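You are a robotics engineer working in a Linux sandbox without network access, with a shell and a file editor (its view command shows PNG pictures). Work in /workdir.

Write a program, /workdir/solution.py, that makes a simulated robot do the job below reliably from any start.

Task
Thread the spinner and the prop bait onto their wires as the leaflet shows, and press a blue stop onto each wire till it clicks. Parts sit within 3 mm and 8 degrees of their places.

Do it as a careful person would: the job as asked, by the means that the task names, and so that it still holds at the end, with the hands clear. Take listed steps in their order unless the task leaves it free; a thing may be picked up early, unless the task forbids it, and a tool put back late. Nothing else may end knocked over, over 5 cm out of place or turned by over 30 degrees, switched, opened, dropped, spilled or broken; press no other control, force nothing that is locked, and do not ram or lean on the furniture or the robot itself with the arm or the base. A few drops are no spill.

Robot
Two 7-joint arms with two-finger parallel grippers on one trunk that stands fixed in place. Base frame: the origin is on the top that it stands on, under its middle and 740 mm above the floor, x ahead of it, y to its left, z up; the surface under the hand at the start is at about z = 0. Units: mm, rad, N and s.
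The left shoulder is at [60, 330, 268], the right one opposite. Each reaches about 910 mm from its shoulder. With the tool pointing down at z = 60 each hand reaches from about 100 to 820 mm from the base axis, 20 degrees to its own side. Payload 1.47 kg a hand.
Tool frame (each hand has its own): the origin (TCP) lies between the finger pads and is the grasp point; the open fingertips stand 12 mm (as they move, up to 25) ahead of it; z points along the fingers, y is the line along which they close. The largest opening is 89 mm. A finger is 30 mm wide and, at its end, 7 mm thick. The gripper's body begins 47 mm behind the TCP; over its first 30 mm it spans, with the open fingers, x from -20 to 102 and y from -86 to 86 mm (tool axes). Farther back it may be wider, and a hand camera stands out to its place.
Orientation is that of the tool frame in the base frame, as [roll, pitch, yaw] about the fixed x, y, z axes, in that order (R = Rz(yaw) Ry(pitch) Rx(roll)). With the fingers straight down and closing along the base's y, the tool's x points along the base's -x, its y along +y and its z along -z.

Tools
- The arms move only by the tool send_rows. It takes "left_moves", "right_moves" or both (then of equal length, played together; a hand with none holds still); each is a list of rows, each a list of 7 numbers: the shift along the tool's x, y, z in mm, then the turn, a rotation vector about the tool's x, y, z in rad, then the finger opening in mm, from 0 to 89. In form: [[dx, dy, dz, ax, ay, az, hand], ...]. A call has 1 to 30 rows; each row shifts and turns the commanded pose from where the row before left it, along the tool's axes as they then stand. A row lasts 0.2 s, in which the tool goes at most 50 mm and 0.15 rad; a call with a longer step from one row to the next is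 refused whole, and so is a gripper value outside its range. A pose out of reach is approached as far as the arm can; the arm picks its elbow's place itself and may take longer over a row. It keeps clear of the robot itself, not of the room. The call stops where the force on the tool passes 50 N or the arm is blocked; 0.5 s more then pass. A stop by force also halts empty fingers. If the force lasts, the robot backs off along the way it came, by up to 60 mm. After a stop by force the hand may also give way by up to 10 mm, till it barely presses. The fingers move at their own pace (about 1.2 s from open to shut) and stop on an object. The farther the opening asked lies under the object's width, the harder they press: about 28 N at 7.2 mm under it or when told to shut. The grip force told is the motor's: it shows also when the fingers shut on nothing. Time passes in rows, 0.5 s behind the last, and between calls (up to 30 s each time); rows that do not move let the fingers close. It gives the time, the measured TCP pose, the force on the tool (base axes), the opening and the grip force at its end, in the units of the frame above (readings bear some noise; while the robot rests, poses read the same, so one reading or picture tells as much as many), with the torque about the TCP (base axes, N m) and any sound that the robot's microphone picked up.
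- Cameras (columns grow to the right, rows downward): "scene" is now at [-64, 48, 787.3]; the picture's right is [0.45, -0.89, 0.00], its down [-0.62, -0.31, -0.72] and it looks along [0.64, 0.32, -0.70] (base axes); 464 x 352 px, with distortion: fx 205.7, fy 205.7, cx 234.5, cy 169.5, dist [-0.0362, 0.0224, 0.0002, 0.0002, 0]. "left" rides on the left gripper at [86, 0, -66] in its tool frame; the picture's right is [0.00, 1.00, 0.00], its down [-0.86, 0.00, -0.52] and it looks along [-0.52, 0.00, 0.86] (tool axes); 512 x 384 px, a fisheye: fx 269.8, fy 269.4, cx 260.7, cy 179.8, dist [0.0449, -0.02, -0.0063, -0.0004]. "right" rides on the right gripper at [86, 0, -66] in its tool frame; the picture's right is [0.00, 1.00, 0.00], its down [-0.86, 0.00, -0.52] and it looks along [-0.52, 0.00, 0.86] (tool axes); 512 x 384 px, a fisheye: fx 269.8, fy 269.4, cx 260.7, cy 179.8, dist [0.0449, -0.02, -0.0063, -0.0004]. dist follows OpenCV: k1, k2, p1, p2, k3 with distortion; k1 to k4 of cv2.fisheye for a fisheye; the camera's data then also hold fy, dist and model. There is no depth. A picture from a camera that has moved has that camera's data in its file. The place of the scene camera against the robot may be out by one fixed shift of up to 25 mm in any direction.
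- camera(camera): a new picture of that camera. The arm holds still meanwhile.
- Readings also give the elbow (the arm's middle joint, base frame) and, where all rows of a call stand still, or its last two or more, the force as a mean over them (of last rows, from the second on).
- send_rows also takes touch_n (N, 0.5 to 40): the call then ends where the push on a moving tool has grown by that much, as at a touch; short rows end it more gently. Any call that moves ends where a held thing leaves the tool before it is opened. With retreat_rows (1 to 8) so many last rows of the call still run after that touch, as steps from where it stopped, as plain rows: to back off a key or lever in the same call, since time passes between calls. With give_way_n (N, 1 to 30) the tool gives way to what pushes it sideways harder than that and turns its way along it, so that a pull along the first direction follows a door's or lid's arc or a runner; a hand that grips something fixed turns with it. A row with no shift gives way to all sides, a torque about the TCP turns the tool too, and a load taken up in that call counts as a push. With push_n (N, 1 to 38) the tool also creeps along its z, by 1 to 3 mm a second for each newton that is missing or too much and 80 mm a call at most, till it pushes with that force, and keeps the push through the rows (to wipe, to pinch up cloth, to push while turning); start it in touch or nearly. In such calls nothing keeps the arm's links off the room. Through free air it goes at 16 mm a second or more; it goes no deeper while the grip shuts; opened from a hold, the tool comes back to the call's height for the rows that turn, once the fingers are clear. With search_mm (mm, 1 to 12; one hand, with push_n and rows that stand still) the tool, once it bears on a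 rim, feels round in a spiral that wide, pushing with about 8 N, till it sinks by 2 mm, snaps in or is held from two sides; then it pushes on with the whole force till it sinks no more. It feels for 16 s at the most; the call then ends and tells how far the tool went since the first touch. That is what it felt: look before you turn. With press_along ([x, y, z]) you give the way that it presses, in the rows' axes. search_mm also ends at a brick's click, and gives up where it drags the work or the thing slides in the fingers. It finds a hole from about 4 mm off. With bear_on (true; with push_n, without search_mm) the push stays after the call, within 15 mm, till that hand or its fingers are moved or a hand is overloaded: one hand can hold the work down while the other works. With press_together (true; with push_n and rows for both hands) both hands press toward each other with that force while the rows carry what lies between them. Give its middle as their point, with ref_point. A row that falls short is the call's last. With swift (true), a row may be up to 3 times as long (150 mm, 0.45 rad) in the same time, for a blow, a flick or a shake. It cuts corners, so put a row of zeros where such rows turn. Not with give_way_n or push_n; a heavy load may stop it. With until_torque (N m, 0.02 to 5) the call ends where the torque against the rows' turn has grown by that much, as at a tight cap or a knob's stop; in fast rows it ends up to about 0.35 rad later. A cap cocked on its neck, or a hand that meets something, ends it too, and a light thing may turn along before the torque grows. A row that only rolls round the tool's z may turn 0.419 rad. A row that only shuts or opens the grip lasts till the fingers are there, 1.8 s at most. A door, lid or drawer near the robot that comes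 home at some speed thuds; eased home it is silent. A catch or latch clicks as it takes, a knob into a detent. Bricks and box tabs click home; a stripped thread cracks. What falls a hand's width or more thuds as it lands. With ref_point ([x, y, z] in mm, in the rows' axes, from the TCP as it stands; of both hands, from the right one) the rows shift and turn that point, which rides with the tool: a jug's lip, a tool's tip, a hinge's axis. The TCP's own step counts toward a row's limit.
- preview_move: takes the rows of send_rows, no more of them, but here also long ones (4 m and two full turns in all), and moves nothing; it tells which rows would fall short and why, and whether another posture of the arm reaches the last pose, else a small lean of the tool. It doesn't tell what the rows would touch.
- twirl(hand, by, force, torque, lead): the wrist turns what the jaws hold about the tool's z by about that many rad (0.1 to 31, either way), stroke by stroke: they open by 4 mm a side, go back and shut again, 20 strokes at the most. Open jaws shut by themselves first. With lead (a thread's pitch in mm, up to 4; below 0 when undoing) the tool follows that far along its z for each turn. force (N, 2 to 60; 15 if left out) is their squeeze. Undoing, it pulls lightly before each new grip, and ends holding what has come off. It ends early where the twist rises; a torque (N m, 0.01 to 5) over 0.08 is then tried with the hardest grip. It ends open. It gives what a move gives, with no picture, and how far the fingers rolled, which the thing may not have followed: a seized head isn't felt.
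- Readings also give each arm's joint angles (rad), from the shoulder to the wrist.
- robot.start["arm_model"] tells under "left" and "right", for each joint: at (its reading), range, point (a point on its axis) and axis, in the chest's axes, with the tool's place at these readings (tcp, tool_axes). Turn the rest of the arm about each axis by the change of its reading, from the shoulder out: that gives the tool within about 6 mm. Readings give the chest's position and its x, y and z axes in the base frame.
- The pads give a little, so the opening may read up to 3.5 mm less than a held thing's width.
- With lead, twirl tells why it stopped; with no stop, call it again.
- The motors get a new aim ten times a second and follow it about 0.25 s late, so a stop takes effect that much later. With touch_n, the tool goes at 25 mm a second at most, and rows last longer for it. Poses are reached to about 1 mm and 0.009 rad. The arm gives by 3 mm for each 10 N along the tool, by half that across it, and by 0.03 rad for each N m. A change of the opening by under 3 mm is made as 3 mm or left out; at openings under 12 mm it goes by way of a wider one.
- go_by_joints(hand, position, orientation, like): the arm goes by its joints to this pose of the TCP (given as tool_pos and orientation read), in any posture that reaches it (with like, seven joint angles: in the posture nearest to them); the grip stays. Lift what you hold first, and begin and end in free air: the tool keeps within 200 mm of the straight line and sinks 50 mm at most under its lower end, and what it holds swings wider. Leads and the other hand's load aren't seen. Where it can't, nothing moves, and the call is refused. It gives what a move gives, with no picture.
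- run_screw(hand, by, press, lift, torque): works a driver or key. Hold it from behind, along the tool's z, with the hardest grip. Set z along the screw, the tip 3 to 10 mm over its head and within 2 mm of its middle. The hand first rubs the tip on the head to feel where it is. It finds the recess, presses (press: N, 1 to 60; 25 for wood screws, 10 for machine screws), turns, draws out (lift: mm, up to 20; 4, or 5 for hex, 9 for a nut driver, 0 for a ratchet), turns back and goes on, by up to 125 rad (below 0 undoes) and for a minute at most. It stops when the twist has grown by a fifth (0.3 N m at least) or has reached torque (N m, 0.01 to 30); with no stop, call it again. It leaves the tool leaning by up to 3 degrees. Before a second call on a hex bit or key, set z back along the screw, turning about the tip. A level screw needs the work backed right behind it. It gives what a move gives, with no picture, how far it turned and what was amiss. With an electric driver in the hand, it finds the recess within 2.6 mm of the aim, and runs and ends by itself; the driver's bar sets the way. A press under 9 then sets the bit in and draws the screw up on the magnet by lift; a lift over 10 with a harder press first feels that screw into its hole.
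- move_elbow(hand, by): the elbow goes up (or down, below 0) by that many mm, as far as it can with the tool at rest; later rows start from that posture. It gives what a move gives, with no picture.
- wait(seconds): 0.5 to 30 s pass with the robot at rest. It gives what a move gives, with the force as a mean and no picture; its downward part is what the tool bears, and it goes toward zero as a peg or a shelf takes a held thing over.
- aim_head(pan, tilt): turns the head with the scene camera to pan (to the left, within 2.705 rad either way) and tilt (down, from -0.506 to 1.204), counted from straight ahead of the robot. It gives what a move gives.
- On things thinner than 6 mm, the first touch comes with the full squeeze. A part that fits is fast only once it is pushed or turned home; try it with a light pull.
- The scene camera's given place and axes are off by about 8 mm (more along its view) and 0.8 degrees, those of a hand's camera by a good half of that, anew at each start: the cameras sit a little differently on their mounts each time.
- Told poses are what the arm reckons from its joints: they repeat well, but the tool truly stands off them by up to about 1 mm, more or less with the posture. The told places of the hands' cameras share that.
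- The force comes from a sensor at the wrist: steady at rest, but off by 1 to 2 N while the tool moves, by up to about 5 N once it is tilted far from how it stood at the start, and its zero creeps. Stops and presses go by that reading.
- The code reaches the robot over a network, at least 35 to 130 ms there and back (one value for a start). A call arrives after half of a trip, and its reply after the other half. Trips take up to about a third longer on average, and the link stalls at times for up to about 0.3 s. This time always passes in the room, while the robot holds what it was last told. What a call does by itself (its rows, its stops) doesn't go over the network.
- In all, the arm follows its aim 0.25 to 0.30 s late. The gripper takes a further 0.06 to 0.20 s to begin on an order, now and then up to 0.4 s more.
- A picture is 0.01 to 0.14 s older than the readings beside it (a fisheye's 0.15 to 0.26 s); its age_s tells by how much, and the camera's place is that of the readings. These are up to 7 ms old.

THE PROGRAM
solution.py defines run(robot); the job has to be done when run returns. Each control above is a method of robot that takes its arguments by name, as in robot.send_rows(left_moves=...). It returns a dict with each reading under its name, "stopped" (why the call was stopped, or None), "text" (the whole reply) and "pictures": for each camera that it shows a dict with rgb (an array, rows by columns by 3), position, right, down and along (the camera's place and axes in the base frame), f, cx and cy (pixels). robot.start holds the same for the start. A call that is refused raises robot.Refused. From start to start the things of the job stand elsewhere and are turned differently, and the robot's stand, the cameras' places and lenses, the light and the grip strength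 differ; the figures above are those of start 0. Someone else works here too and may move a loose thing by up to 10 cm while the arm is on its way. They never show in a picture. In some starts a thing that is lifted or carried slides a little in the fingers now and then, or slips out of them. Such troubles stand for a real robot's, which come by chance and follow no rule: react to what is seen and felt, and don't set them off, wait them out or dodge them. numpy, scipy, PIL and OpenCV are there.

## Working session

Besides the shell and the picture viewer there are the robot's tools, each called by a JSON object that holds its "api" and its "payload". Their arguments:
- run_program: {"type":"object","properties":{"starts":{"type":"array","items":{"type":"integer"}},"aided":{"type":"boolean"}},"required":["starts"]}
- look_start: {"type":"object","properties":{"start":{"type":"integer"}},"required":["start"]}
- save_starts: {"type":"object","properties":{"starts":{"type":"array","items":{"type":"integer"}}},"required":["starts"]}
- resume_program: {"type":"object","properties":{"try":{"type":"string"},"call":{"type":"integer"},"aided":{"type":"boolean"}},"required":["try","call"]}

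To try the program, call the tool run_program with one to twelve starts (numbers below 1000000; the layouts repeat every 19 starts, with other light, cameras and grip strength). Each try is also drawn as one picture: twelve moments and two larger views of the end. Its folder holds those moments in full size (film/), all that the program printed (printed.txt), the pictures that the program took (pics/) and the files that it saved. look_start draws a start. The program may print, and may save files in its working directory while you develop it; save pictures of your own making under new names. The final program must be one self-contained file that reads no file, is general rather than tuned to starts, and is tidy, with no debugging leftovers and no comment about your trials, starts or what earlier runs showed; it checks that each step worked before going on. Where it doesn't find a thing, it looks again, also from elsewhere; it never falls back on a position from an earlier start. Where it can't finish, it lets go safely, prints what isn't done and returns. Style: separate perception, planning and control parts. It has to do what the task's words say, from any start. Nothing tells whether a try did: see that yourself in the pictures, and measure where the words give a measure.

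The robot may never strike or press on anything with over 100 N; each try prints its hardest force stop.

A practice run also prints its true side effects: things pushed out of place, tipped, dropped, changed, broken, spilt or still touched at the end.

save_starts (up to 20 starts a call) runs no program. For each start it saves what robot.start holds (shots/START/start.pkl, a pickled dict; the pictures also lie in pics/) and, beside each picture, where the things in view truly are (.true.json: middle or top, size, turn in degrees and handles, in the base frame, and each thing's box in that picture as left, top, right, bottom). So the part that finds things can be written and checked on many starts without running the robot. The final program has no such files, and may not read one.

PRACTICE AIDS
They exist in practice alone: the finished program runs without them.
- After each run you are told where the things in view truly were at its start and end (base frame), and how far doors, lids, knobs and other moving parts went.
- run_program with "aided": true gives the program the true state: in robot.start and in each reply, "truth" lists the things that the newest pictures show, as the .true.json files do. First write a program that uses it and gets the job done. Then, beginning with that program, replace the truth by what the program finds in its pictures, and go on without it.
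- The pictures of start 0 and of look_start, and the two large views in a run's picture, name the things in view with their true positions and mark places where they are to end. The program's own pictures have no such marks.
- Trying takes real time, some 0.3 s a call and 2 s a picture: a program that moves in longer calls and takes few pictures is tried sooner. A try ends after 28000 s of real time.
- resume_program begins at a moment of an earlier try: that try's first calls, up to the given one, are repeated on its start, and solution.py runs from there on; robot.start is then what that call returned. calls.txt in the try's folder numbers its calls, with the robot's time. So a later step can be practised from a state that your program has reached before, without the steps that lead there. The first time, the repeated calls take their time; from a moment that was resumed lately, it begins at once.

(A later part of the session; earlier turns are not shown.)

```bash
cd /workdir; sed -n 301,600p src/m_planner.py
```

```text
                    break
        out_of_reach.append(key)
        return 0.0, None

    def hovers_over(self, grasp):
        distance, angle = self.tool.gap(grasp.hover)
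        return distance < 25 and angle < 0.35

    def can_go_on(self, grasp):
        """Whether the hand can go on to the grasp from where it hovers."""
        return (self.way_room(self.tool, grasp.hover, grasp.opening) > 1
                and np.isfinite(self.follow(self.joints[None], self.tool, (grasp.hover, grasp.tool))[0]))

    def grasp(self, part, wire):
        """A grasp from which the part can be threaded, or None."""
        kind, candidates, threadings, out_of_reach = part.kind, [], {}, []
        if kind.soft and not part.upright:
            return None
        for pose in part.both_ways:
            reference = -UP if abs(part.axis[2]) < 0.6 else part.middle - self.kinematics.shoulder
            spins = azimuth_of(pose.R.T @ reference) + np.arange(24) * math.pi / 12
            for spin, lean, (rank, height) in itertools.product(
                    (0.0, math.pi) if kind.winged else spins, np.radians((10, 22, 34, 46, 58, 70, 80, 90, 100)),
                    enumerate(kind.grip_heights)):
                candidates += self._grasps(part, pose, pose.apply(height * UP), pose.R @ tool_axes(spin, lean),
                                           kind.grip_width, 4 * abs(lean - BORE_LEAN) + 0.6 * rank)

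        def appraise(grasp):
            result = self._approach(grasp, out_of_reach)
            if result is None or result[1] is None:
                return result
            key = np.round(np.append(grasp.held.R if kind.yaw_period else grasp.held.R[:, 2], grasp.pad / 40), 1)
            if key.tobytes() not in threadings:
                threadings[key.tobytes()] = self.threading(grasp, wire)
            threading, cost = threadings[key.tobytes()]
            return result[0] + cost, result[1] if threading else None

        return cheapest(candidates, appraise, 40 if kind.yaw_period else 24)[0]

    @staticmethod
    def _pinch(part, point, R):
        """Where jaws with these axes meet the part round this point: the middle, the width, and how skew they grip."""
        local = (part.skin - point) @ R
        local = local[(np.abs(local[:, 0]) < PAD_HALF_WIDTH) & (local[:, 2] < 6)]
        low, high = local[:, 1].min(), local[:, 1].max()
        a, b = local[local[:, 1] < low + 0.6].mean(0), local[local[:, 1] > high - 0.6].mean(0)
        middle = (a + b) / 2
        return point + R[:, 1] * (low + high) / 2, high - low, (norm((b - a)[::2]) + norm(middle[::2])) / (high - low)

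    def _shiftings(self, part, axes):
        """(cost, grasp) for the ways to pinch the part anywhere along its bore with any of these tool axes."""
        kind = part.kind
        heights = kind.grip_heights + (kind.height / 2,) + (kind.height / 4,) * (kind.height > 20)
        for R, height in itertools.product(axes, dict.fromkeys(heights)):
            middle, width, skew = self._pinch(part, part.pose.apply(height * UP), R)
            if skew < 1.0 and width < 65:
                for cost, grasp in self._grasps(part, part.pose, middle, R, width, 4 * skew):
                    yield (cost + 0.5 * abs(lean_of(grasp.tool) - 0.3) + grasp.releases()[0].min(),
                           replace(grasp, threads=False))

    def shifting(self, part):
        """Any grasp that lifts the part, so that it can be set down somewhere better; or None."""
        lying = abs(part.axis[2]) < 0.6
        first = part.yaw if part.kind.winged else azimuth_of(part.axis) if lying else self.radial(part.middle)
        for azimuths, leans, rolls in SHIFTING_GRIDS:
            axes = [tool_axes(first + azimuth, lean) @ turn([roll, 0, 0])
                    for azimuth, lean, roll in itertools.product(*map(np.radians, (azimuths, leans, rolls)))]
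            axes = [R for R in axes if self.space.palm_room(Pose(part.middle - 20 * R[:, 2], R), 20) > -10]
            out_of_reach = []
            grasp = cheapest(self._shiftings(part, axes), lambda grasp: self._approach(grasp, out_of_reach), 18)[0]
            if grasp:
                return grasp
        return None

    def free_places(self):
        """(cost, place) for open places on the bench that the arm reaches with ease."""
        shoulder = self.kinematics.shoulder * [1, 1, 0]
        places = np.array([shoulder + distance * heading(azimuth) for distance in range(380, 661, 20)
                           for azimuth in np.arange(-0.8, 0.8, 0.04)])
        places = places[self.scene.well_on_bench(places)]
        room = np.minimum(cKDTree(self.space.coarse[:, :2]).query(places[:, :2])[0], 70)
        costs = (70 - room) / 8 + np.abs(np.linalg.norm(places - shoulder, axis=1) - 500) / 100
        chosen = []
        for i in np.argsort(costs):
            if len(chosen) < 8 and room[i] > 30 and all(norm(places[i] - other) > 40 for _, other in chosen):
                chosen.append((costs[i], places[i]))
        return chosen

    def setting_down(self, grasp):
        """A stroke that sets the held part down in the open, or None."""
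        releases, candidates = sorted(zip(*grasp.releases()), key=lambda release: release[0])[:5], []
        for (place_cost, place), (cost, R, height), angle in itertools.product(
                self.free_places(), releases, np.arange(12) * math.pi / 6):
            tool, outward = Pose(height * UP, turn(UP * angle) @ R), heading(self.radial(place))
            part = Part(grasp.kind, tool @ grasp.held)
            cost += place_cost + 1.5 * (norm(tool.R[:2, 2]) - tool.R[:, 2] @ outward) - facing(tool) @ outward * 0.3
            cost += norm((place - self.tool.p)[:2]) / 400 + 0.2 * tool.gap(self.tool)[1]
            if not part.upright:
                cost += 2 - 2 * max(pose.R[:, 2] @ outward for pose in part.both_ways)
            candidates.append((cost, tool.shifted(place - part.middle * [1, 1, 0])))

        def appraise(tool):
            if self.way_room(tool, raised(tool), grasp.opening) > 4:
                return self.stroke((tool.shifted(20 * UP), tool))
            return None

        return cheapest(candidates, appraise, 12)[0]

    # ---- threading ----

    def views_beside(self, tool, opening):
        """(grey, side, pose) for poses beside this one that see the holder; grey if no wood lies behind a held part."""
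        holder, leaflet, options = self.scene.holder, self.scene.leaflet, []
        lean = min(lean_of(tool), BORE_LEAN + 0.06)
        R = tool_axes(azimuth_of(facing(tool)), lean)
        base = Pose(tool.apply(PAD_POINT) - R @ PAD_POINT + 15 * (lean_of(tool) - lean) * UP, R)
        for back, side in itertools.product((70, 45, 100, 10), (50, -50, 75, -75, 110, -110)):
            pose = base.shifted(side * R[:, 1] - (back + 120 * (lean - BORE_LEAN)) * facing(tool))
            eye, pad = pose.apply(CAMERA_MOUNT.p), pose.apply(PAD_POINT)
            behind = eye + (pad - eye) * (eye[2] - holder.TOP) / max(eye[2] - pad[2], 30)
            options.append((bool(holder.covers(behind, 24) or (leaflet and leaflet.pose.local(behind)[1] > -24)), side, pose))
        for option in sorted(options, key=lambda option: (option[0], abs(option[1]) > 100)):
            if min(self.way_room(option[2], tool, opening), self.way_room(option[2], raised(option[2]), opening)) > 6:
                yield option

    def lookouts(self, tool, opening):
        """Two poses, to the left and to the right of this one, to see the holder from; or none."""
        options = self.views_beside(tool, opening)
        _, side, last = next(options, (None, 0, None))
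        return next(((pose, last) for _, other, pose in options if side * other < 0), ())

    def low_approach(self, grasp, stroke):
        """A low way to beside the stroke, as its start, two poses to look from and one to rise to; or None."""
        if self.tool.p[2] > stroke.poses[0].p[2] - 30:
            return None
        options = sorted(self.views_beside(stroke.poses[0], grasp.opening),
                         key=lambda option: 150 * option[0] + abs(option[1]) + norm(option[2].p - self.tool.p))
        way = self.low_way(grasp, [pose for _, _, pose in options[:10]], stroke.poses)
        return way and (way[0], way[1].toward(way[0], 55 / max(55, way[0].gap(way[1])[0])), way[1], way[2])

    def over_wires(self, grasp, wire, yaw):
        """The tool pose that holds the part over its wire, clear of both tips."""
        hang = -min(grasp.kind.outline[:, 2].min(), lowest_finger(grasp.held.inverse(), grasp.width), 0.0)
        return holding(grasp.held, self.scene.holder.on_wire(wire, PROP_BAIT.tip + hang + 16), yaw)

    def threading(self, grasp, wire):
        """(plan or None, cost) for bringing a held part down its wire."""
        kind, held, holder = grasp.kind, grasp.held, self.scene.holder
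        seat, candidates = self.scene.seat(kind, wire), []
        for yaw in holder.yaw + np.arange(24) * math.pi / 12:
            askew = abs(wrap(yaw - holder.yaw, kind.yaw_period)) if kind.yaw_period else 0.0
            over = self.over_wires(grasp, wire, yaw)
            cost = 1.8 * (askew > 0.1) + 0.3 * askew + 0.7 * self.off_radial(over) + 0.3 * over.gap(grasp.tool)[1]
            candidates.append((cost, (yaw, over)))

        def appraise(candidate):
            (yaw, over), lowest = candidate, math.inf
            if not self.kinematics.may_reach(over):
                return None
            for z in np.linspace(wire.tip + 10, seat, int((wire.tip + 10 - seat) / 4) + 2):
                tool = holding(held, holder.on_wire(wire, z), yaw)
                if self.space.palm_room(tool, grasp.opening) < 4 or min(
                        self.space.finger_room(tool, width) for width in (grasp.width, grasp.opening)) < 0.4:
                    break
                lowest = z
            lookouts = self.lookouts(over, grasp.opening) if lowest < max(seat, wire.tip - 14) + 1 else ()
            if not lookouts:
                return None
            for z in dict.fromkeys((lowest, max(lowest, wire.tip - 30))):
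                cost, stroke = self.stroke((over, holding(held, holder.on_wire(wire, z), yaw)), lookouts)
                if stroke:
                    return cost + (z - seat) / (25 if kind.yaw_period else 50), Threading(yaw, z, stroke)
            return 0.0, None

        return cheapest(candidates, appraise, 20)

    def _round_wire(self, arc, opening):
        """A stroke that comes down to an arc of poses round a wire, from which the hand can rise again; or None."""
        if not (all(self.space.palm_room(tool, opening) > 5 for tool in arc)
                and all(self.way_room(tool, raised(tool), opening) > 2.5 for tool in (arc[0], arc[-1]))):
            return None
        over = arc[0].shifted((PROP_BAIT.tip + 22 - lowest_finger(arc[0], opening)) * UP)
        lookouts = self.lookouts(over, opening)
        return self.stroke([over] + arc, lookouts) if lookouts else None

    def turning(self, part, by):
        """A stroke that takes a threaded part between the jaws and turns it by that much or a part of it; or None."""
        kind, candidates = part.kind, []
        point, opening = part.pose.apply(kind.grip_heights[0] * UP), kind.grip_width + TURNING_SLACK
        other_way = by - math.copysign(kind.yaw_period, by)
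        for spin, lean, x, (angle, cost) in itertools.product(
                np.arange(0, 6.2, math.pi if kind.winged else math.pi / 6), np.radians((0, 15, 30, 46, 58)),
                (-10.5, 0, 10.5), ((by, 0), (other_way, abs(other_way) - abs(by)), (by / 2, 3), (by / 4, 6))):
            R, pad = part.pose.R @ tool_axes(spin, lean), np.array([x, 0, tip_reach(kind.grip_width) - 4])
            tool = Pose(point - R @ pad, R)
            grasp = Grasp(kind, tool, tool.inverse() @ part.pose, pad, kind.grip_width, opening)
            candidates.append((cost + self.off_radial(spun(tool, point, angle / 2)) * math.sin(lean), (grasp, angle)))

        def appraise(candidate):
            grasp, angle = candidate
            arc = [spun(grasp.tool, point, a) for a in np.linspace(0, angle, int(abs(angle) / 0.25) + 2)]
            free = self._fits(grasp) and all(self.space.hand_room(tool, grasp.width) > 0.3 for tool in arc)
            return self._round_wire(arc, opening) if free else None

        return cheapest(candidates, appraise, 14)[0]

    @staticmethod
    def _behind_wing(part, point, R, pad, sense, gap):
        """The pose in which the shut fingertips, backed round the wire from a wing's point, clear it so far; or None."""
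        places = [spun(Pose(point, R), part.pose.p, -sense * lag).p - R @ pad for lag in np.arange(0, 1.4, 0.02)]
        distances = box_distance((part.skin - np.array(places)[:, None]) @ R, finger_boxes(0)[[0, 1, 4, 5]])
        first = np.argmax(distances.min(1) > gap)
        on_wing = norm((part.skin[distances[first].argmin()] - part.pose.p)[:2]) > 2 * HUB_RADIUS
        return Pose(places[first], R) if first and on_wing else None

    def nudging(self, part, by):
        """A stroke in which the shut fingertips push a threaded part round by a wing, by that much; or None."""
        turns = [(0.0, 3.5)] + [(angle, 0.0) for angle in np.linspace(0, by, int(abs(by) / 0.3) + 2)] + [(by, 2.0)]

        def appraise(candidate):
            (point, R, pad), arc = candidate, []
            for angle, gap in turns:
                turned = Part(part.kind, spun(part.pose, part.pose.p, angle))
                arc.append(self._behind_wing(turned, turned.pose.apply(point), R, pad, np.sign(by), gap))
                if arc[-1] is None or self.space.hand_room(arc[-1], 0) < 1.5:
                    return None
            clear = min(box_distance(arc[0].shifted(z * UP).local(part.skin), finger_boxes(0)).min() for z in (6, 12, 20))
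            return self._round_wire(arc, 0) if clear > 2.5 else None

        candidates = []
        for point, swing, lean, x in itertools.product(
                part.kind.wing_points, np.arange(-8, 9) * math.pi / 12, np.radians((0, 30, 52, 62)), (-10, 0, 10)):
            R, pad = tool_axes(self.radial(part.middle) + swing, lean), np.array([x, 0, tip_reach(0) - 6])
            candidates.append((0.5 * lean + abs(swing) * (0.2 + math.sin(lean)), (point, R, pad)))
        return cheapest(candidates, appraise, 14)[0]

    def pressing(self, wire):
        """A stroke that brings the shut fingertips straight down on the wire's stop, or None."""
        top = self.scene.holder.on_wire(wire, PROP_BAIT.tip + STOP.height + 8 + tip_reach(0))

        def appraise(azimuth):
            over = Pose(top, tool_axes(azimuth, 0.0))
            lookouts = self.lookouts(over, 0)
            return self.stroke((over, over.shifted(-35 * UP)), lookouts) if lookouts else None

        return cheapest([(0.4 * abs(a), self.radial(top) + a) for a in np.arange(-3, 3.1, 0.5)], appraise)[0]

    # ---- looking ----

    def viewing(self, place, azimuth, slant, distance):
        """A stroke to where the camera sees the place from this far, about along the azimuth and so far off plumb."""
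        def appraise(pose):
            if lowest_finger(pose, 0) < 22 or self.way_room(pose, raised(pose), 0) < 12:
                return None
            return self.stroke((pose,))

        candidates = []
        for (swing, steeper, cost), turn_by, lean in itertools.product(
                ((0, 0, 0), (0.4, 0, 2), (-0.4, 0, 2), (0, 0.3, 3)), np.arange(-6, 6) * math.pi / 6,
                np.radians((-15, 0, 15, 31, 46, 60))):
            R = tool_axes(azimuth + swing + turn_by, lean)
            toward_camera = math.cos(slant - steeper) * UP - math.sin(slant - steeper) * heading(azimuth + swing)
            pose = Pose(place + distance * toward_camera - R @ CAMERA_MOUNT.p, R)
            x, y, z = unit((pose @ CAMERA_MOUNT).local(place))
            if z > 0.73 and -0.45 < y < (0.02 if abs(x) < 0.3 else 0.3):
                candidates.append((cost + 4 * (1 - z) + self.off_radial(pose) * math.sin(abs(lean)), pose))
        return cheapest(candidates, appraise, 12)[0]
```

```bash
cd /workdir; sed -n 1,300p src/q_job.py
```

```text
# Camera places for the survey, as distance and bearing from the left shoulder, with the hand's azimuth and lean.
SURVEY = ((470, 27, 27, 0), (560, 22, 20, 31), (715, 22, 25, 31), (785, 11, 15, 31), (660, 3, 5, 31), (530, 0, 0, 31),
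          (540, -18, -15, 31), (450, -22, -25, 5), (440, 3, 0, 0))
SURVEY_HEIGHT = 340.0
SURVEY_SWAYS = (0.0, 0.2, -0.15)
# Where to feel for the wire, ahead and to the left of where it is seen; the camera looks again before each group.
THREADING_OFFSETS = (((0, 0),), ((0, 0), (2.5, 0), (-2.5, 0)), ((0, 2.5), (0, -2.5), (5, 0), (-5, 0)),
                     ((3, 3), (-3, 3), (-3, -3), (3, -3)))
YAW_TOLERANCES = np.radians((4.5, 4.5, 5.5, 5.5, 6.5, 6.5, 6.5))
HEAVIEST_PART = 2.5         # in N, with the force reading's error
CARRYING_STRIDE = 70.0      # short hops keep the hand slow, so that a part that slips is not flung


class Job:
    def __init__(self, robot):
        self.robot = robot
        self.arm = Arm(robot, "left")
        self.scene = None
        self.first_seen = []
        self.steps_left = list(STEPS)
        self.survey_posture = None
        self.setbacks = Setbacks()
        self.carried = None

    def planner(self, but=None):
        return Planner(self.arm.kinematics, self.scene, self.arm.joints, self.setbacks, but)

    # ---- getting about ----

    def park_other_arm(self):
        other = Arm(self.robot, "right")
        x, y, _ = other.kinematics.shoulder + [270, 130, 0]
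        high = raised(other.pose, 350.0)
        other.move(high, Pose(np.array([x, y, high.p[2]]), high.R))

    def rise(self):
        if self.arm.aim.p[2] < TRAVEL_HEIGHT - 2:
            self.arm.move(raised(self.arm.aim), step=30)

    def travel(self, pose, posture):
        """Goes up, and over to travelling height above the pose. True if it got there."""
        arm, goal = self.arm, raised(pose)
        self.rise()
        if np.abs(posture - arm.joints).max() < 0.15 and arm.move(goal, step=20):
            return True
        for _ in range(3):
            route = self.planner().route(posture, CARRYING_STRIDE if self.carried else math.inf)
            if route is None:
                DBG('no route', posture, arm.joints)
                break
            refused = next((q for q in route[:-1] if not arm.swing(arm.kinematics.pose(q), q)), None)
            if refused is None:
                if arm.swing(goal, posture):
                    return True
                break
            self.setbacks.postures.append(refused)
        self.setbacks.postures.append(posture)
        return False

    def view_from(self, *way):
        self.arm.move(*way, step=30, rest=2)
        return self.arm.look()

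    def views_of(self, place, directions, distance):
        """Views of a place along each of the (azimuth from the arm's, slant) directions that the arm can manage."""
        views = []
        self.arm.move(raised(self.arm.aim), opening=0)
        for azimuth, slant in directions:
            planner = self.planner()
            stroke = planner.viewing(place, planner.radial(place) + azimuth, slant, distance)
            if stroke and self.travel(stroke.poses[0], stroke.posture):
                views.append(self.view_from(stroke.poses[0]))
        return views

    def wide_views_of(self, place):
        return self.views_of(place * [1, 1, 0], [(1.0, 0.25), (-1.0, 0.25), (0.0, 0.35)], SURVEY_HEIGHT + 20)

    def study(self, part):
        """Close views of a part from above and from all round."""
        directions = [(0.0, 0.2)] + [(azimuth, 0.85) for azimuth in (1.5, 0.5, -0.5, -1.5, math.pi)]
        return self.views_of(part.middle, directions, 190.0)

    # ---- looking round ----

    def survey_views(self, sway=0.0):
        """Views straight down over all of the bench that the arm reaches; a sway moves them all."""
        arm, poses = self.arm, []
        for distance, bearing, azimuth, lean in SURVEY:
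            R = tool_axes(math.radians(azimuth) + 2 * sway, math.radians(lean))
            camera = arm.kinematics.shoulder * [1, 1, 0] + distance * heading(math.radians(bearing) + 0.4 * sway)
            poses.append(Pose(camera + SURVEY_HEIGHT * UP - R @ CAMERA_MOUNT.p, R))
        self.rise()
        if self.scene:
            self.travel(arm.kinematics.pose(self.survey_posture), self.survey_posture)
            planner = self.planner()
            poses = [pose if planner.space.hand_room(pose, 0) > 15 else raised(pose, 320.0) for pose in poses]
        arm.move(raised(poses[0]), opening=0)
        self.survey_posture = arm.joints
        return [self.view_from(pose) for pose in poses]

    def first_survey(self):
        """Finds out how the camera sits, and what is where."""
        arm, views, finger_views = self.arm, [], []
        for sway in SURVEY_SWAYS:
            views += self.survey_views(sway)
            if not finger_views:
                arm.eye.balance(views)
                finger_views = self.finger_views(views)
                seat_camera(arm.eye, finger_views)
                views = [view.afresh() for view in views]
            self.scene = find_scene(views, finger_views)
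            if self.scene:
                self.scene.loose = find_parts([kind for kind, _ in self.steps_left], views, self.scene)
                self.first_seen = list(self.scene.loose)
                self.scene.mark_out()
                DBG_SCENE(self)
                return
        raise Unfinished("the wire holder was not found")

    def finger_views(self, survey):
        """Views of the fingers at three openings, from where the survey showed them against the lightest ground."""
        def lightness(view):
            return np.percentile(view.grey[190:300, 130:390][view.clear[190:300, 130:390] > 0], 15)

        self.arm.move(max(survey, key=lightness).tool)
        views = []
        for opening in (25, 55, 89):
            self.arm.grip(opening)
            self.arm.move(rest=1)
            views.append(self.arm.look())
        return views

    def missing(self, kind):
        """How many more loose parts of a kind the job needs than are known."""
        return sum(other is kind for other, _ in self.steps_left) - sum(part.kind is kind for part in self.scene.loose)

    def look_for(self, kind, views):
        """Adds the missing parts of this kind to the scene, as far as the views show them. True if they show any."""
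        found = find_parts([kind] * self.missing(kind), views, self.scene, self.scene.loose) if views else []
        self.scene.loose += found
        DBG('look for', kind.name, [(part.middle, part.axis) for part in found])
        return bool(found)

    def search(self, kind, near=None):
        """Looks for a missing part round where it was, all over the bench, and then at what is faintly like it."""
        scene, views = self.scene, [] if near is None else self.wide_views_of(near)
        if self.look_for(kind, views):
            return True
        missing = self.missing(kind)
        for sway in SURVEY_SWAYS:
            survey = self.survey_views(sway)
            self.follow_holder(survey)
            scene.loose = find_parts([other for other, _ in self.steps_left], survey, scene)
            DBG_SCENE(self)
            if self.missing(kind) < missing:
                return True
            views += survey
        for suspect in find_parts([kind] * 4, views, scene, scene.loose, FAINT_BELIEF):
            DBG('suspect', suspect.middle, suspect.match)
            part = find_again(suspect, self.study(suspect), scene)
            if part:
                scene.loose.append(part)
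                return True
            scene.decoys.append(suspect)
        return False

    def follow_holder(self, views):
        """Brings the holder's place up to date. True if the views show it."""
        holder = find_holder_again(self.scene, views)
        DBG('holder', holder and (holder.pose.p - self.scene.holder.pose.p).round(1), holder and round(math.degrees(wrap(holder.yaw - self.scene.holder.yaw)), 1))
        if holder:
            self.scene.holder = holder
        return holder is not None

    def holder_stayed(self, views):
        """Finds the holder again, from elsewhere if these views fail. True if they show it about where it was."""
        before = self.scene.holder
        if self.follow_holder(views):
            distance, angle = before.pose.gap(self.scene.holder.pose)
            return distance < 5 and angle < 0.06
        if not self.follow_holder(self.wide_views_of(before.pose.p)) and not self.follow_holder(self.survey_views()):
            raise Unfinished("the wire holder was not found again")
        return False

    def approach_holder(self, stroke, opening=None):
        """Goes by the stroke's lookouts. Gives the holder's small shift since it was planned, or None to plan anew."""
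        arm, first, before = self.arm, stroke.lookouts[0], self.scene.holder
        low = self.carried and self.planner().low_approach(self.carried, stroke)
        distance, angle = arm.aim.gap(first)
        close = (distance < 160 and angle < 0.1 and arm.aim.p[2] > first.p[2] - 5
                 and self.planner().can_go(stroke.lookouts + stroke.poses))
        DBG('low way', low and [pose.p for pose in low]) if self.carried else 0
        if low:
            views = [self.view_from(*low[:2]), self.view_from(low[2])]
        elif close or self.travel(first, stroke.posture):
            if opening is not None:
                arm.grip(opening)
            views = [self.view_from(pose) for pose in stroke.lookouts]
        else:
            return None
        if self.carried:
            self.check_grip(views)
        if not self.holder_stayed(views):
            return None
        if low and not (self.planner().can_go(low[3:] + stroke.poses) and arm.move(low[3], step=30)):
            DBG('cannot go on', arm.joints)
            self.rise()
            return None
        return self.scene.holder.pose @ before.pose.inverse()

    # ---- picking ----

    def choose(self, kind):
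        """Of the loose parts of a kind, the one that is easiest to take."""
        def effort(part):
            distance = norm((part.middle - self.arm.kinematics.shoulder)[:2])
            return abs(distance - 560) + 300 * (not self.undisturbed(part)) + 150 * self.setbacks.near(part)

        return min((part for part in self.scene.loose if part.kind is kind), key=effort, default=None)

    def undisturbed(self, part):
        """Whether the part stands where it stood at first. Any other is studied from all sides before it is taken."""
        return part.upright and part.match > 0.75 * part.kind.usual_match and not self.setbacks.near(part) and any(
            other.kind is part.kind and norm(other.middle - part.middle) < 8 for other in self.first_seen)

    def renew(self, part, views):
        """Puts what the views show of a part in its place in the scene. If it has gone, looks for it and gives None."""
        seen = find_again(part, views, self.scene)
        self.scene.loose = [other for other in self.scene.loose if other is not part] + ([seen] if seen else [])
        if seen is None:
            self.scene.decoys.append(part)
            self.first_seen = [other for other in self.first_seen if norm(other.middle - part.middle) > 8]
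            if not self.look_for(part.kind, views[-2:]):
                self.search(part.kind, part.middle)
        return seen

    def reach_for(self, part, wire):
        """Brings the hand over the part. Gives the part as last seen and its grasp, or None to begin afresh."""
        arm, views, studied = self.arm, [], False
        for _ in range(6):
            planner, grasp = self.planner(part), None
            if studied or self.undisturbed(part):
                grasp = planner.grasp(part, wire) or (planner.shifting(part) if studied else None)
            if grasp and views and planner.hovers_over(grasp):
                if planner.can_go_on(grasp):
                    return part, grasp
                DBG('cannot go on to grasp', arm.joints)
                self.setbacks.grasps.append(grasp.tool)
                continue
            DBG_GRASP(self, part, grasp)
            if grasp and self.travel(grasp.aside, grasp.posture):
                arm.grip(grasp.opening)
                views += [self.view_from(grasp.aside), self.view_from(grasp.hover)]
                DBG('posture drift', (arm.joints - planner.kinematics.solve(grasp.hover.p, grasp.hover.R, grasp.posture)[0][0]).round(2).tolist(), planner.space.arm_room(arm.joints[None]))
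                if arm.pose.gap(grasp.hover)[0] > 4:
                    self.setbacks.grasps.append(grasp.tool)
            elif grasp:
                continue
            elif not studied:
                views, studied = views + self.study(part), True
            else:
                raise Unfinished("the hand finds no way to take the part")
            part = self.renew(part, views) if views else part
            if part is None:
                break
        return None

    def lift(self, hover, unloaded):
        """Lifts what the hand holds. If that is too heavy for a part, as when its board comes along, puts it back."""
        arm, start = self.arm, self.arm.aim
        for pose in (start.toward(hover, 6 / start.gap(hover)[0]), hover):
            arm.move(pose, step=8, rest=2)
            DBG('load', (arm.force - unloaded).round(1))
            if unloaded[2] - arm.force[2] > HEAVIEST_PART:
                arm.move(start, step=4)
                return False
        return True

    def take(self, part, grasp):
        """Closes on the part and lifts it. True if the hand has got it."""
        arm, near = self.arm, grasp.hover.toward(grasp.tool, 0.3)
        arm.move(grasp.hover, step=10, opening=grasp.opening)
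        placed, unloaded = arm.place(near), arm.force
        if placed and not arm.shift(grasp.tool.p - near.p, step=4.0, touch_n=4):
            DBG('touched', arm.pose.p - grasp.tool.p, arm.force)
            arm.shift(1.5 * UP)
        try:
            held = arm.pose.p[2] < grasp.tool.p[2] + 3.5 and arm.hold(*grasp.likely_openings)
            DBG('closed', arm.opening, arm.pose.p - grasp.tool.p)
            miss = (arm.pose.local(grasp.tool.apply(grasp.pad)) - grasp.pad) * [1, 0, 1]
            if held and self.lift(grasp.hover, unloaded):
                self.scene.loose.remove(part)
                self.carried = grasp.slid(miss)
                self.check_grip([arm.look()])
                return True
            DBG('MISSED', arm.opening)
            if held:
                arm.grip(arm.opening + 4)       # a part that springs free is still caged by the fingers
```

```bash
cd /workdir; sed -n 301,600p src/q_job.py; cat hooks.py; cat tmp/RESUME
```

```text
            self.setbacks.grasps.append(grasp.tool)
        except Slipped:
            pass
        arm.grip(grasp.opening)
        arm.move(grasp.hover, step=10)
        return False

    def check_grip(self, views):
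        """Brings the carried part's place in the fingers up to date, and sees that a stop is the right way round."""
        grasp = self.carried
        self.carried = grasp = grasp.slid(find_slide(grasp.kind, grasp.held, grasp.pad, views))
        if grasp.kind is STOP and grasp.threads:
            evidence = np.mean([bore_evidence(Part(STOP, view.tool @ grasp.held), [view]) for view in views])
            DBG('bore in hand', round(evidence, 2))
            if evidence < -0.1:
                self.carried = replace(grasp, held=Part(STOP, grasp.held).flipped, threads=False)

    def let_go(self):
        self.arm.grip(self.carried.opening)
        self.carried = None

    def set_down(self):
        """Sets the carried part down in the open and adds it to the scene. False if the arm finds no way to."""
        arm, grasp = self.arm, self.carried
        planner = self.planner()
        stroke = planner.setting_down(grasp)
        low = stroke and planner.low_way(grasp, stroke.poses[:1], stroke.poses[1:])
        DBG('low way down', low and [pose.p for pose in low])
        if not (low and arm.move(*low[:2], step=30) or stroke and self.travel(stroke.poses[0], stroke.posture)):
            return False
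        arm.move(stroke.poses[0], step=25)
        arm.move(stroke.poses[1].shifted(-2 * UP), step=2.0, touch_n=3)
        part = Part(grasp.kind, arm.pose @ grasp.held)
        DBG('set down', part.middle, part.axis)
        self.let_go()
        arm.move(stroke.poses[0].shifted(20 * UP), step=10)
        self.scene.loose.append(part)
        return True

    # ---- threading ----

    def line_up(self, wire):
        """Brings the carried part near its wire, and sees just where both are. Gives the plan, or None."""
        for _ in range(4):
            plan = self.carried.threads and self.planner().threading(self.carried, wire)[0]
            if not plan:
                break
            DBG('thread plan', round(math.degrees(azimuth_of(facing(plan.stroke.lookouts[0])))), round(math.degrees(wrap(plan.yaw - self.scene.holder.yaw))), plan.lowest, plan.stroke.posture.round(1))
            shift = self.approach_holder(plan.stroke)
            if shift and self.carried.threads:
                return replace(plan, yaw=plan.yaw + azimuth_of(shift.R[:, 0]))
        return None

    @property
    def foot_height(self):
        return (self.arm.pose @ self.carried.held).p[2]

    def lower(self, to, step):
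        """Lets the part's foot down to a height, giving way sideways. True if it got there."""
        for _ in range(4):
            before = self.foot_height
            if self.arm.shift((to - before) * UP, step=step, touch_n=6, give_way_n=1) or self.foot_height < to + 2.5:
                return True
            DBG('  stopped at', round(self.foot_height, 1), self.arm.force)
            if before - self.foot_height < 0.8:
                break
            step = 1.0
        return False

    def wriggle(self):
        """Small circles while bearing down lightly, to get past the step at the bottom of the bore's mouth."""
        start = self.arm.aim
        circles = [start.shifted(1.5 * heading(i * math.pi / 3) - 0.2 * i * UP) for i in range(13)]
        self.arm.move(*circles, start.shifted(-2.6 * UP), touch_n=7)
        DBG('  wriggled to', round(self.foot_height, 1), self.arm.force)

    def feels_wire(self):
        """Whether a small step along the jaws' line meets the wire, as it does only within the bore."""
        arm = self.arm
        arm.move(rest=2)
        start, along = arm.aim, arm.aim.R[:, 1]
        for side in (1, -1):
            before = arm.force
            arm.move(start.shifted(2.4 * side * along), step=1.2, rest=2)
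            push = (before - arm.force) @ along * side
            arm.move(start, rest=2)
            DBG('  feel', round(push, 1))
            if push > 1.3:
                return True
        return False

    def enter(self, plan, wire, offset):
        """One try at getting the wire into the bore. Leaves the part on the wire (True) or over it."""
        arm, grasp, holder = self.arm, self.carried, self.scene.holder
        over = self.planner().over_wires(grasp, wire, plan.yaw).shifted(offset)
        arm.move(over, step=20)
        if arm.place(holding(grasp.held, holder.on_wire(wire, wire.tip + 9), plan.yaw).shifted(offset)):
            depth = wire.tip - STOP_DEPTH - 1 if grasp.kind is STOP else max(plan.lowest + 1, wire.tip - 14)
            passed = self.lower(depth, 1.0)
            if not passed and self.foot_height < wire.tip - 1.2:
                self.wriggle()
                passed = self.lower(depth, 1.0)
            DBG('enter', passed, ((arm.pose @ grasp.held).p - holder.on_wire(wire, wire.tip)).round(1), arm.force)
            inside = passed or self.foot_height < wire.tip - 4.5
            if inside and (grasp.kind is STOP or not passed):
                arm.shift(1.5 * UP)
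            if inside and self.feels_wire():
                return True
        arm.shift((over.p[2] - arm.aim.p[2]) * UP, step=8)
        return False

    def thread(self, wire):
        """Threads the carried part and lets go of it. Gives the plan that it went by, or None if it still holds it."""
        arm, kind = self.arm, self.carried.kind
        arm.clicked = False
        for offsets in THREADING_OFFSETS:
            plan = self.line_up(wire)
            if plan is None:
                return None
            ahead = facing(arm.aim)
            if any(self.enter(plan, wire, x * ahead + y * np.cross(UP, ahead)) for x, y in offsets):
                break
        else:
            return None
        seat = self.scene.seat(kind, wire)
        if kind is not STOP and self.lower(plan.lowest + 3, 4.0) and plan.lowest < seat + 1:
            arm.shift((seat - 3 - self.foot_height) * UP, step=1.0, touch_n=3, give_way_n=1)
        DBG('seated', round(self.foot_height - seat, 1), arm.force)
        clear = plan.stroke.poses[0].p[2] - arm.aim.p[2]
        self.let_go()
        arm.shift(clear * UP, step=15)
        return plan

    # ---- on the wire ----

    def views_of_stack(self, wire, height):
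        return self.views_of(self.scene.holder.on_wire(wire, height), [(1.0, 0.55), (-1.0, 0.55)], 200.0)

    def sits(self, kind, wire, lookouts):
        """Whether the part is seen on its seat, from these poses or from elsewhere. If so, it joins the stack."""
        views = [self.view_from(pose) for pose in lookouts]
        for _ in range(2):
            views = views or self.views_of_stack(wire, self.scene.seat(kind, wire))
            self.follow_holder(views)
            part = find_on_wire(kind, wire, self.scene, views)
            if part:
                self.scene.stack(wire, part)
                return True
            views = []
        return False

    def twist(self, opening, over, *arc):
        """Comes down at a threaded part, takes it along the arc as far as it follows freely, and goes back."""
        arm, above = self.arm, arc[0].shifted(min(16.0, over.p[2] - arc[0].p[2]) * UP)
        DBG('turning', round(math.degrees(azimuth_of(facing(over)))), round(math.degrees(azimuth_of(facing(arc[-1])))), round(math.degrees(lean_of(over))))
        if (arm.place(over, step=20) and arm.shift(above.p - over.p, step=5.0, touch_n=4)
                and arm.place(above) and arm.shift(arc[0].p - above.p, step=3.0, touch_n=3)):
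            arm.grip(0)
            DBG('  holds', arm.opening, arm.force)
            bias = arm.aim.p - arc[0].p
            arm.move(*[pose.shifted(bias + 0.8 * UP) for pose in arc], step=2.0, touch_n=4)
            DBG('  turned', arm.pose.gap(arc[-1]), arm.force)
            arm.grip(opening)
        arm.move(raised(arm.aim, over.p[2]), step=12)
        reached = min(range(len(arc)), key=lambda i: arm.aim.gap(arc[i])[1])
        arm.move(*[raised(pose, over.p[2]) for pose in arc[reached::-1]])

    def turn_top(self, wire, by):
        """Turns the wire's top part by about that much, and looks at it again."""
        stack = self.scene.stacks[wire]
        top, part = stack[-1], self.scene.threaded([wire])[-1]
        planner = self.planner(top)
        opening, stroke = 0.0, planner.nudging(part, by)
        if not stroke:
            opening, stroke = top.kind.grip_width + TURNING_SLACK, planner.turning(part, by)
        DBG('nudge' if opening == 0 else 'twist', bool(stroke), round(math.degrees(by)))
        shift = stroke and self.approach_holder(stroke, opening)
        if shift:
            self.twist(opening, *[shift @ pose for pose in stroke.poses])
            stack.pop()
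            if not self.sits(top.kind, wire, stroke.lookouts):
                stack.append(top)

    def straighten(self, wire):
        """Turns the top part until it points as the leaflet shows. What a push falls short is added to the next."""
        stack, shortfall, sense = self.scene.stacks[wire], {-1: 0.0, 0: 0.0, 1: 0.0}, 0
        for tolerance in YAW_TOLERANCES:
            needed = -wrap(stack[-1].yaw, stack[-1].kind.yaw_period)
            DBG('askew', round(math.degrees(-needed), 1))
            if abs(needed) < tolerance:
                return
            if abs(needed) < 0.25:
                shortfall[sense] = float(np.clip(shortfall[sense] + 0.8 * sense * needed, -0.15, 0.2))
            sense = 1 if needed > 0 else -1
            self.turn_top(wire, sense * max(0.03, abs(needed) + shortfall[sense]))

    def press_stop(self, wire):
        """Presses the stop with the shut fingertips, harder step by step. True if it clicks."""
        arm, stroke = self.arm, self.planner().pressing(wire)
        shift = stroke and self.approach_holder(stroke, 0)
        if not shift:
            return False
        over = shift @ stroke.poses[0]
        top = self.scene.holder.on_wire(wire, wire.tip - STOP_DEPTH + STOP.height + tip_reach(0))
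        arm.move(over, step=20)
        arm.place(Pose(top + 9 * UP, over.R))
        arm.clicked, free = False, arm.force[2]
        arm.shift(-14 * UP, step=1.0, touch_n=5)
        DBG('press touch', arm.pose.p - top, arm.force)
        for _ in range(12):
            if arm.clicked or arm.force[2] - free > 33 or arm.pose.p[2] < top[2] - 4:
                break
            arm.shift(-1.5 * UP, rest=2)
            DBG('press', arm.pose.p - top, arm.force)
        arm.move(over, step=6)
        return arm.clicked

    # ---- the steps ----

    def bring(self, kind, wire):
        """One try at getting a part of this kind onto the wire. True if it sits there."""
        part = self.choose(kind)
        if part is None:
            if not self.search(kind):
                raise Unfinished("the part was not found")
            return False
        reached = self.reach_for(part, wire)
        if not reached or not self.take(*reached):
            return False
        try:
            plan = self.thread(wire)
            if not plan:
                self.setbacks.grasps.append(self.carried.tool)
                if not self.set_down():
                    raise Unfinished("the part could neither be threaded nor set down")
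                return False
        except Slipped:
            place = self.arm.pose.p
            self.let_go()
            self.rise()
            if norm((place - self.scene.holder.on_wire(wire, 0))[:2]) < 35 and self.sits(kind, wire, ()):
                return True
            self.search(kind, place)
            return False
        if not self.sits(kind, wire, plan.stroke.lookouts):
            if self.search(kind, self.scene.holder.on_wire(wire, 0)):
                return False
            # The wire was felt in its bore, and it lies nowhere else.
            self.scene.stack(wire, self.scene.seated(kind, wire, plan.yaw))
        return True

    def do_step(self, kind, wire):
        self.setbacks.postures.clear()
        if not any(self.bring(kind, wire) for _ in range(12)):
            raise Unfinished("the part could not be brought onto its wire")
        if kind.yaw_period:
            self.straighten(wire)
        if kind is STOP and not (self.arm.clicked or any(self.press_stop(wire) for _ in range(4))):
            raise Unfinished("the stop did not click")

    def wind_up(self):
        """Leaves the hand empty and clear of everything."""
        try:
            if self.carried and not self.set_down():
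                self.let_go()
        except Slipped:
            self.let_go()
        self.rise()

    def run(self):
        try:
            self.park_other_arm()
            self.first_survey()
            while self.steps_left:
                DBG('=====', self.steps_left[0][0].name, self.steps_left[0][1].name, self.arm.reading["time"])
                self.do_step(*self.steps_left[0])
                self.steps_left.pop(0)
            print("Both lures are threaded, and both stops clicked.")
        except (Unfinished, Slipped, self.robot.Refused) as reason:
            left = ", ".join(f"{kind.name} on the {wire.name}" for kind, wire in self.steps_left)
            print(f"Not done: {left}. Stopped because {reason}.")
        self.wind_up()


def run(robot):
    Job(robot).run()
"""development hooks: DBG lines in the sources are stripped from the final file"""
np.set_printoptions(precision=1,suppress=True,linewidth=220)
CALLS=[]; LOG=[]; VIEWS=[]; STATE={}
def DBG(*a):
    LOG.append(' '.join(str(x) for x in a))
    if STATE.get('file'): STATE['file'].write(f"[{STATE.get('calls',0)}] "+LOG[-1]+'\n'); STATE['file'].flush()
    elif STATE.get('echo'): print(LOG[-1])
def DBG_VIEW(v):
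    VIEWS.append(dict(pic=v.picture,tool=(v.tool.p,v.tool.R),opening=v.opening,mount=(v.eye.mount.p,v.eye.mount.R),gains=v.eye.gains,truth=STATE.get('truth'),call=STATE.get('calls')))
    DBG('view',len(VIEWS)-1)
def DBG_SCENE(job):
    s=job.scene; m=CAMERA_MOUNT.inverse()@job.arm.eye.mount
    DBG('mount',m.p,rotvec_of(m.R)*1000,'holder',s.holder.pose.p,round(math.degrees(s.holder.yaw),1),'boards',len(s.boards),s.other_board is not None,s.leaflet is not None)
    DBG([(p.kind.name,p.middle.round().tolist(),round(p.axis[2].item(),1)) for p in s.loose])
def DBG_GRASP(job,part,g):
    if g is None: DBG('no grasp',part.middle,part.axis); return
    DBG('grasp',part.middle,'az',round(math.degrees(azimuth_of(facing(g.tool)))),'lean',round(math.degrees(math.asin(g.tool.R[2,0]))),'Lt',round(math.degrees(angle_between(g.held.R[:,2],-UP))),'pad',g.pad,'z',round(g.held.local(g.pad)[2]),'' if g.threads else 'SHIFT','op',g.opening,g.posture)
def DBG_TRUTH(job,kind,held,wire): pass
class Spy:
    def __init__(s,r): s._r=r; s.start=r.start; s.Refused=r.Refused
    def __getattr__(s,n):
        f=getattr(s._r,n)
        def g(**k):
            try: r=f(**k)
            except s.Refused as e: DBG('REFUSED',n,e); raise
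            STATE['calls']=STATE.get('calls',0)+1
            CALLS.append((n,k,{a:b for a,b in r.items() if a not in('pictures','truth','arm_model')}))
            if n=='camera': STATE['truth']=r.get('truth')
            return r
        return g
def dev_run(robot,main):
    STATE['file']=open('dbg.txt','w'); t=time.time(); DBG(os.getcwd())
    if os.path.exists('/workdir/tmp/INJECT'): with_drops(float(open('/workdir/tmp/INJECT').read()))
    try: main(Spy(robot))
    finally:
        DBG('real time',round(time.time()-t)); pickle.dump(VIEWS,open('views.pkl','wb')); pickle.dump(CALLS,open('calls.pkl','wb'))
def DBG_SLIDE(kind,slides,score):
    i=score.argmax(); far=np.abs(slides-slides[i])>1.6; STATE['slide']=(slides,score)
    DBG('in hand',round(slides[i],1),'score',round(score[i]),'next',round(score[far].max()))
def with_drops(chance):
    """practice: lets parts fall on purpose, and goes on after a step that fails"""
    import traceback,random
    take,do_step=Job.take,Job.do_step; rng=random.Random(); plan={}
    def take2(self,part,grasp):
        ok=take(self,part,grasp)
        if ok and plan.pop('due',False): plan['in']=rng.choice([0,1,1,1,2,2,2,3,3,4,5,6,7,8])
        return ok
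    def wrapped(f):
        def g(self,*a,**k):
            if self.held_width and 'in' in plan:
                plan['in']-=1
                if plan['in']<0:
                    del plan['in']; DBG('INJECT',self.pose.p); w=self.held_width
                    self._note(self.robot.send_rows(left_moves=[[0.]*6+[w+10.]])); self._note(self.robot.send_rows(left_moves=[[0.]*7]))
            return f(self,*a,**k)
        return g
    def do2(self,kind,wire):
        plan.clear(); plan['due']=rng.random()<(0.9 if kind.winged else chance)
        try: do_step(self,kind,wire)
        except Exception as e:
            DBG('FAILED STEP',kind.name,repr(e) if isinstance(e,Unfinished) else traceback.format_exc()); plan.clear(); self.wind_up()
    Job.take,Job.do_step,Arm.move,Arm.swing=take2,do2,wrapped(Arm.move),wrapped(Arm.swing)
def _resume(robot,n,count):
    global find_scene
    job=Job(robot); job.steps_left=list(STEPS[n:]); fs0=find_scene
    def fs(*a):
        sc=fs0(*a)
        for kind,wire in STEPS[:n]: sc.stack(wire,sc.seated(kind,wire,sc.holder.yaw))
        return sc
    find_scene=fs; first=job.first_survey
    def f():
        first(); job.steps_left=job.steps_left[:count]; job.first_seen=[p for p in job.first_seen if p.middle[2]<45]
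    job.first_survey=f; job.run()
```

```bash
cd /workdir; cat > build.py <<'EOF'
"""concatenates src/*.py into final.py without the development hooks"""
import glob,re,ast
text=''.join(open(f).read() for f in sorted(glob.glob('/workdir/src/*.py')))
lines=[l for l in text.split('\n') if not re.match(r'\s*DBG(_[A-Z]+)?\(',l)]
text='\n'.join(lines).rstrip('\n')+'\n'
assert 'DBG' not in text
ast.parse(text)
open('/workdir/final.py','w').write(text)
print(len(lines),'lines;',[i+1 for i,l in enumerate(lines) if len(l)>120])
EOF
python build.py; python -m pyflakes final.py 2>&1 | head; python -m pycodestyle --max-line-length=120 final.py 2>&1 | head -5
(cat tmp/NUDGE; echo "def _main(robot): _nudge(robot,7,(0,-30,20,-12,60,150))") > tmp/EXP; grep -n "=====" runs/031_start28/dbg.txt
```

```text
2888 lines; [306, 714, 956, 957, 958, 967, 971, 1150, 1401, 1478, 1554, 1647, 2071, 2159, 2177, 2269]
python3.13: No module named pyflakes
python3.13: No module named pycodestyle
29:[31] ===== propeller prop bait 37.5
58:[69] ===== skirt spinner 132.0
86:[109] ===== white bead prop bait 198.6
114:[149] ===== bullet weight spinner 260.1
142:[185] ===== striped body prop bait 320.9
172:[223] ===== red bead spinner 390.4
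201:[262] ===== red bead prop bait 452.7
246:[354] ===== spinner blade spinner 600.0
329:[502] ===== head prop bait 815.2
358:[540] ===== white bead spinner 876.7
386:[580] ===== propeller prop bait 938.8
415:[614] ===== stop spinner 992.6
489:[694] ===== stop prop bait 1104.1
```

```bash
cd /workdir; sed -n 246,330p runs/031_start28/dbg.txt | cut -c1-150 | head -50
```

```text
[354] ===== spinner blade spinner 600.0
[354] grasp [409.9 378.2   6.4] az 15 lean 24 Lt 46 pad [-9.7  0.  19.5] z 6  op 24.5 [ 1.  -1.  -0.8  2.6 -1.   1.2  1. ]
[362] view 69
[364] view 70
[364] posture drift [0.0, 0.04, 0.0, -0.0, 0.01, -0.04, 0.01] [40.]
[364] again spinner blade [409.8 377.9   4.8] [0.4 0.2 0.9] 0.99 2
[364] settled spinner blade above -1.1
[368] closed 10.5 [-0.2 -0.1 -0.5]
[369] load [-0.2 -0.2 -0.2]
[370] load [-0.1  0.1 -0.2]
[371] view 71
[371] in hand 0.4 score 171 next 85
[371] thread plan 32 -135 123.0 [ 0.6 -0.8 -0.4  2.7 -1.2  0.9  1.5]
[371] low way [array([428.2, 383.7,  68.6]), array([428.2, 383.7,  68.6]), array([444.5, 337.1,  82.6]), array([444.5, 337.1, 238.6])]
[373] view 72
[375] view 73
[375] in hand -0.0 score 371 next 182
[375] support 108
[375] holder [-0.5 -0.3  0. ] 0.1
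[380] enter True [  0.    0.4 -13.8] [-0.7  0.2 -1. ]
[383]   feel 4.4
[385] seated 0.5 [-0.9  0.1 -0.4]
[389] view 74
[391] view 75
[391] support 176
[391] holder [-0.2  0.   0. ] 0.2
[391] on wire spinner blade -149
[391] shows 196 0.87 0.64
[391] askew -136.6
[398] view 76
[400] view 77
[400] support 168
[400] holder [-0.  -0.5  0. ] -0.3
[400] turning 31 167 0
[409]   holds 10.5 [-0.9 -0.2 -0.1]
[410]   turned (13.45183050641442, 1.3975738290393112) [ 0.3 -0.5 -0.1]
[415] view 78
[417] view 79
[417] support 169
[417] holder [0.  0.1 0. ] -0.0
[417] on wire spinner blade -86
[417] shows 142 0.91 0.27
[417] askew -73.3
[423] view 80
[425] view 81
[425] support 157
[425] holder [ 0.8 -0.3  0. ] 0.1
[425] turning 94 167 0
[433]   holds 10.5 [-0.3  0.3 -0.1]
[434]   turned (2.9572574882631626, 0.1984252484284115) [0.3 1.2 0. ]
```

{"api": "resume_program", "payload": {"try": "031_start28", "call": 391, "aided": true}}

```text
start 28: the program ran to its end; ended at 1093 s after 268 calls; force stops 0; side effects: none; picture: runs/037_start28/film.png
truly, at the start (base frame, mm): wire holder middle [586.0, 325.0, 88.0], turned -13.0 degrees; lure skirt middle [770.0, 371.0, 21.0], turned 152.0 degrees; bullet weight middle [739.0, 461.0, 26.0], turned 86.0 degrees; red bead middle [351.0, 197.0, 7.0], turned -152.0 degrees; spinner blade middle [411.0, 379.0, 6.0], turned -168.0 degrees; white bead middle [503.0, 245.0, 19.0], turned -152.0 degrees; lure propeller middle [415.0, 250.0, 26.0], turned -135.0 degrees; white bead middle [809.0, 474.0, 19.0], turned 78.0 degrees; striped lure body middle [409.0, 143.0, 24.0], turned -167.0 degrees; red bead middle [769.0, 576.0, 7.0], turned 123.0 degrees; lure head middle [690.0, 682.0, 13.0], turned -109.0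 degrees; lure propeller middle [460.0, 205.0, 26.0], turned -135.0 degrees; wire stop middle [618.0, 660.0, 7.0], turned -24.0 degrees; wire stop middle [284.0, 312.0, 7.0], turned 113.0 degrees; blue t-shirt middle [241.0, 24.0, 30.0], its own corners (two of the hem, then the upper outer ends) [[345.0, 79.0, 3.0], [204.0, 67.0, 2.0], [205.0, 47.0, 14.0], [321.0, -2.0, 1.0]], the middle of its top edge [176.0, -1.0, 5.0], 19% lying open; lure parts board middle [438.0, 226.0, 14.0], turned -135.0 degrees
truly, at the end (base frame, mm): wire holder middle [586.0, 325.0, 88.0], turned -13.0 degrees; lure skirt middle [536.0, 336.0, 61.0], turned 155.0 degrees; bullet weight middle [537.0, 337.0, 95.0], turned 74.0 degrees; red bead middle [635.0, 314.0, 121.0], turned -74.0 degrees; spinner blade middle [550.0, 333.0, 121.0], turned -16.0 degrees; white bead middle [634.0, 314.0, 59.0], turned -148.0 degrees; lure propeller middle [415.0, 250.0, 26.0], turned -135.0 degrees; white bead middle [809.0, 474.0, 19.0], turned 78.0 degrees; striped lure body middle [634.0, 314.0, 90.0], turned -148.0 degrees; red bead middle [537.0, 336.0, 116.0], turned 97.0 degrees; lure head middle [690.0, 682.0, 13.0], turned -109.0 degrees; lure propeller middle [635.0, 314.0, 46.0], turned -148.0 degrees; wire stop middle [618.0, 660.0, 7.0], turned -24.0 degrees; wire stop middle [284.0, 312.0, 7.0], turned 113.0 degrees; lure parts board middle [438.0, 226.0, 14.0], turned -135.0 degrees; lure parts board middle [698.0, 504.0, 21.0], turned -128.0 degrees
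sits True
by 0 (-136, -136, [586.0, 325.0]) -> (3, 1, [586.0, 325.0]) strokes 1
by -30 (-27, -24, [586.0, 325.0]) -> (-2, 0, [586.0, 325.0]) strokes 1
by 20 (22, 19, [586.0, 325.0]) -> (-2, 0, [586.0, 325.0]) strokes 1
by -12 (-11, -10, [586.0, 325.0]) -> (-1, -4, [586.0, 325.0]) strokes 1
by 60 (59, 54, [586.0, 325.0]) -> (-3, -1, [586.0, 325.0]) strokes 1
no nudge 150
```

```bash
cd /workdir; (cat tmp/NUDGE; echo "def _main(robot): _nudge(robot,10,(0,-30,20,-12,60,85))") > tmp/EXP
```

```text
(no output)
```

{"api": "resume_program", "payload": {"try": "031_start28", "call": 614, "aided": true}}

```text
start 28: the program ran to its end; ended at 1409 s after 313 calls; force stops 0; side effects: none; picture: runs/038_start28/film.png
truly, at the start (base frame, mm): wire holder middle [586.0, 325.0, 88.0], turned -13.0 degrees; lure skirt middle [770.0, 371.0, 21.0], turned 152.0 degrees; bullet weight middle [739.0, 461.0, 26.0], turned 86.0 degrees; red bead middle [351.0, 197.0, 7.0], turned -152.0 degrees; spinner blade middle [411.0, 379.0, 6.0], turned -168.0 degrees; white bead middle [503.0, 245.0, 19.0], turned -152.0 degrees; lure propeller middle [415.0, 250.0, 26.0], turned -135.0 degrees; white bead middle [809.0, 474.0, 19.0], turned 78.0 degrees; striped lure body middle [409.0, 143.0, 24.0], turned -167.0 degrees; red bead middle [769.0, 576.0, 7.0], turned 123.0 degrees; lure head middle [690.0, 682.0, 13.0], turned -109.0 degrees; lure propeller middle [460.0, 205.0, 26.0], turned -135.0 degrees; wire stop middle [618.0, 660.0, 7.0], turned -24.0 degrees; wire stop middle [284.0, 312.0, 7.0], turned 113.0 degrees; blue t-shirt middle [241.0, 24.0, 30.0], its own corners (two of the hem, then the upper outer ends) [[345.0, 79.0, 3.0],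 [204.0, 67.0, 2.0], [205.0, 47.0, 14.0], [321.0, -2.0, 1.0]], the middle of its top edge [176.0, -1.0, 5.0], 19% lying open; lure parts board middle [438.0, 226.0, 14.0], turned -135.0 degrees
truly, at the end (base frame, mm): wire holder middle [586.0, 325.0, 88.0], turned -13.0 degrees; lure skirt middle [537.0, 336.0, 61.0], turned 155.0 degrees; bullet weight middle [537.0, 337.0, 95.0], turned 74.0 degrees; red bead middle [635.0, 314.0, 121.0], turned -73.0 degrees; spinner blade middle [550.0, 333.0, 121.0], turned -12.0 degrees; white bead middle [634.0, 314.0, 59.0], turned -148.0 degrees; lure propeller middle [635.0, 314.0, 159.0], turned 163.0 degrees; white bead middle [537.0, 337.0, 144.0], turned 89.0 degrees; striped lure body middle [634.0, 314.0, 90.0], turned -148.0 degrees; red bead middle [537.0, 337.0, 116.0], turned 96.0 degrees; lure head middle [635.0, 314.0, 140.0], turned 167.0 degrees; lure propeller middle [635.0, 314.0, 46.0], turned -148.0 degrees; wire stop middle [618.0, 660.0, 7.0], turned -24.0 degrees; wire stop middle [284.0, 312.0, 7.0], turned 113.0 degrees; leaflet middle [785.0, 187.0, 133.0], turned -136.0 degrees; lure parts board middle [438.0, 226.0, 14.0], turned -135.0 degrees
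sits True
by 0 (0, 1, [586.0, 325.0]) -> (0, 1, [586.0, 325.0]) strokes 0
by -30 (-26, -27, [586.0, 325.0]) -> (1, 2, [586.0, 325.0]) strokes 1
by 20 (20, 20, [586.0, 325.0]) -> (-4, -5, [586.0, 325.0]) strokes 2
by -12 (-14, -15, [586.0, 325.0]) -> (-3, -3, [586.0, 325.0]) strokes 1
by 60 (49, 48, [586.0, 325.0]) -> (-2, -1, [586.0, 325.0]) strokes 1
by 85 (81, 80, [586.0, 325.0]) -> (-4, -5, [586.0, 325.0]) strokes 2
```

```bash
cd /workdir; rm -f tmp/EXP tmp/INJECT
```

```text
(no output)
```

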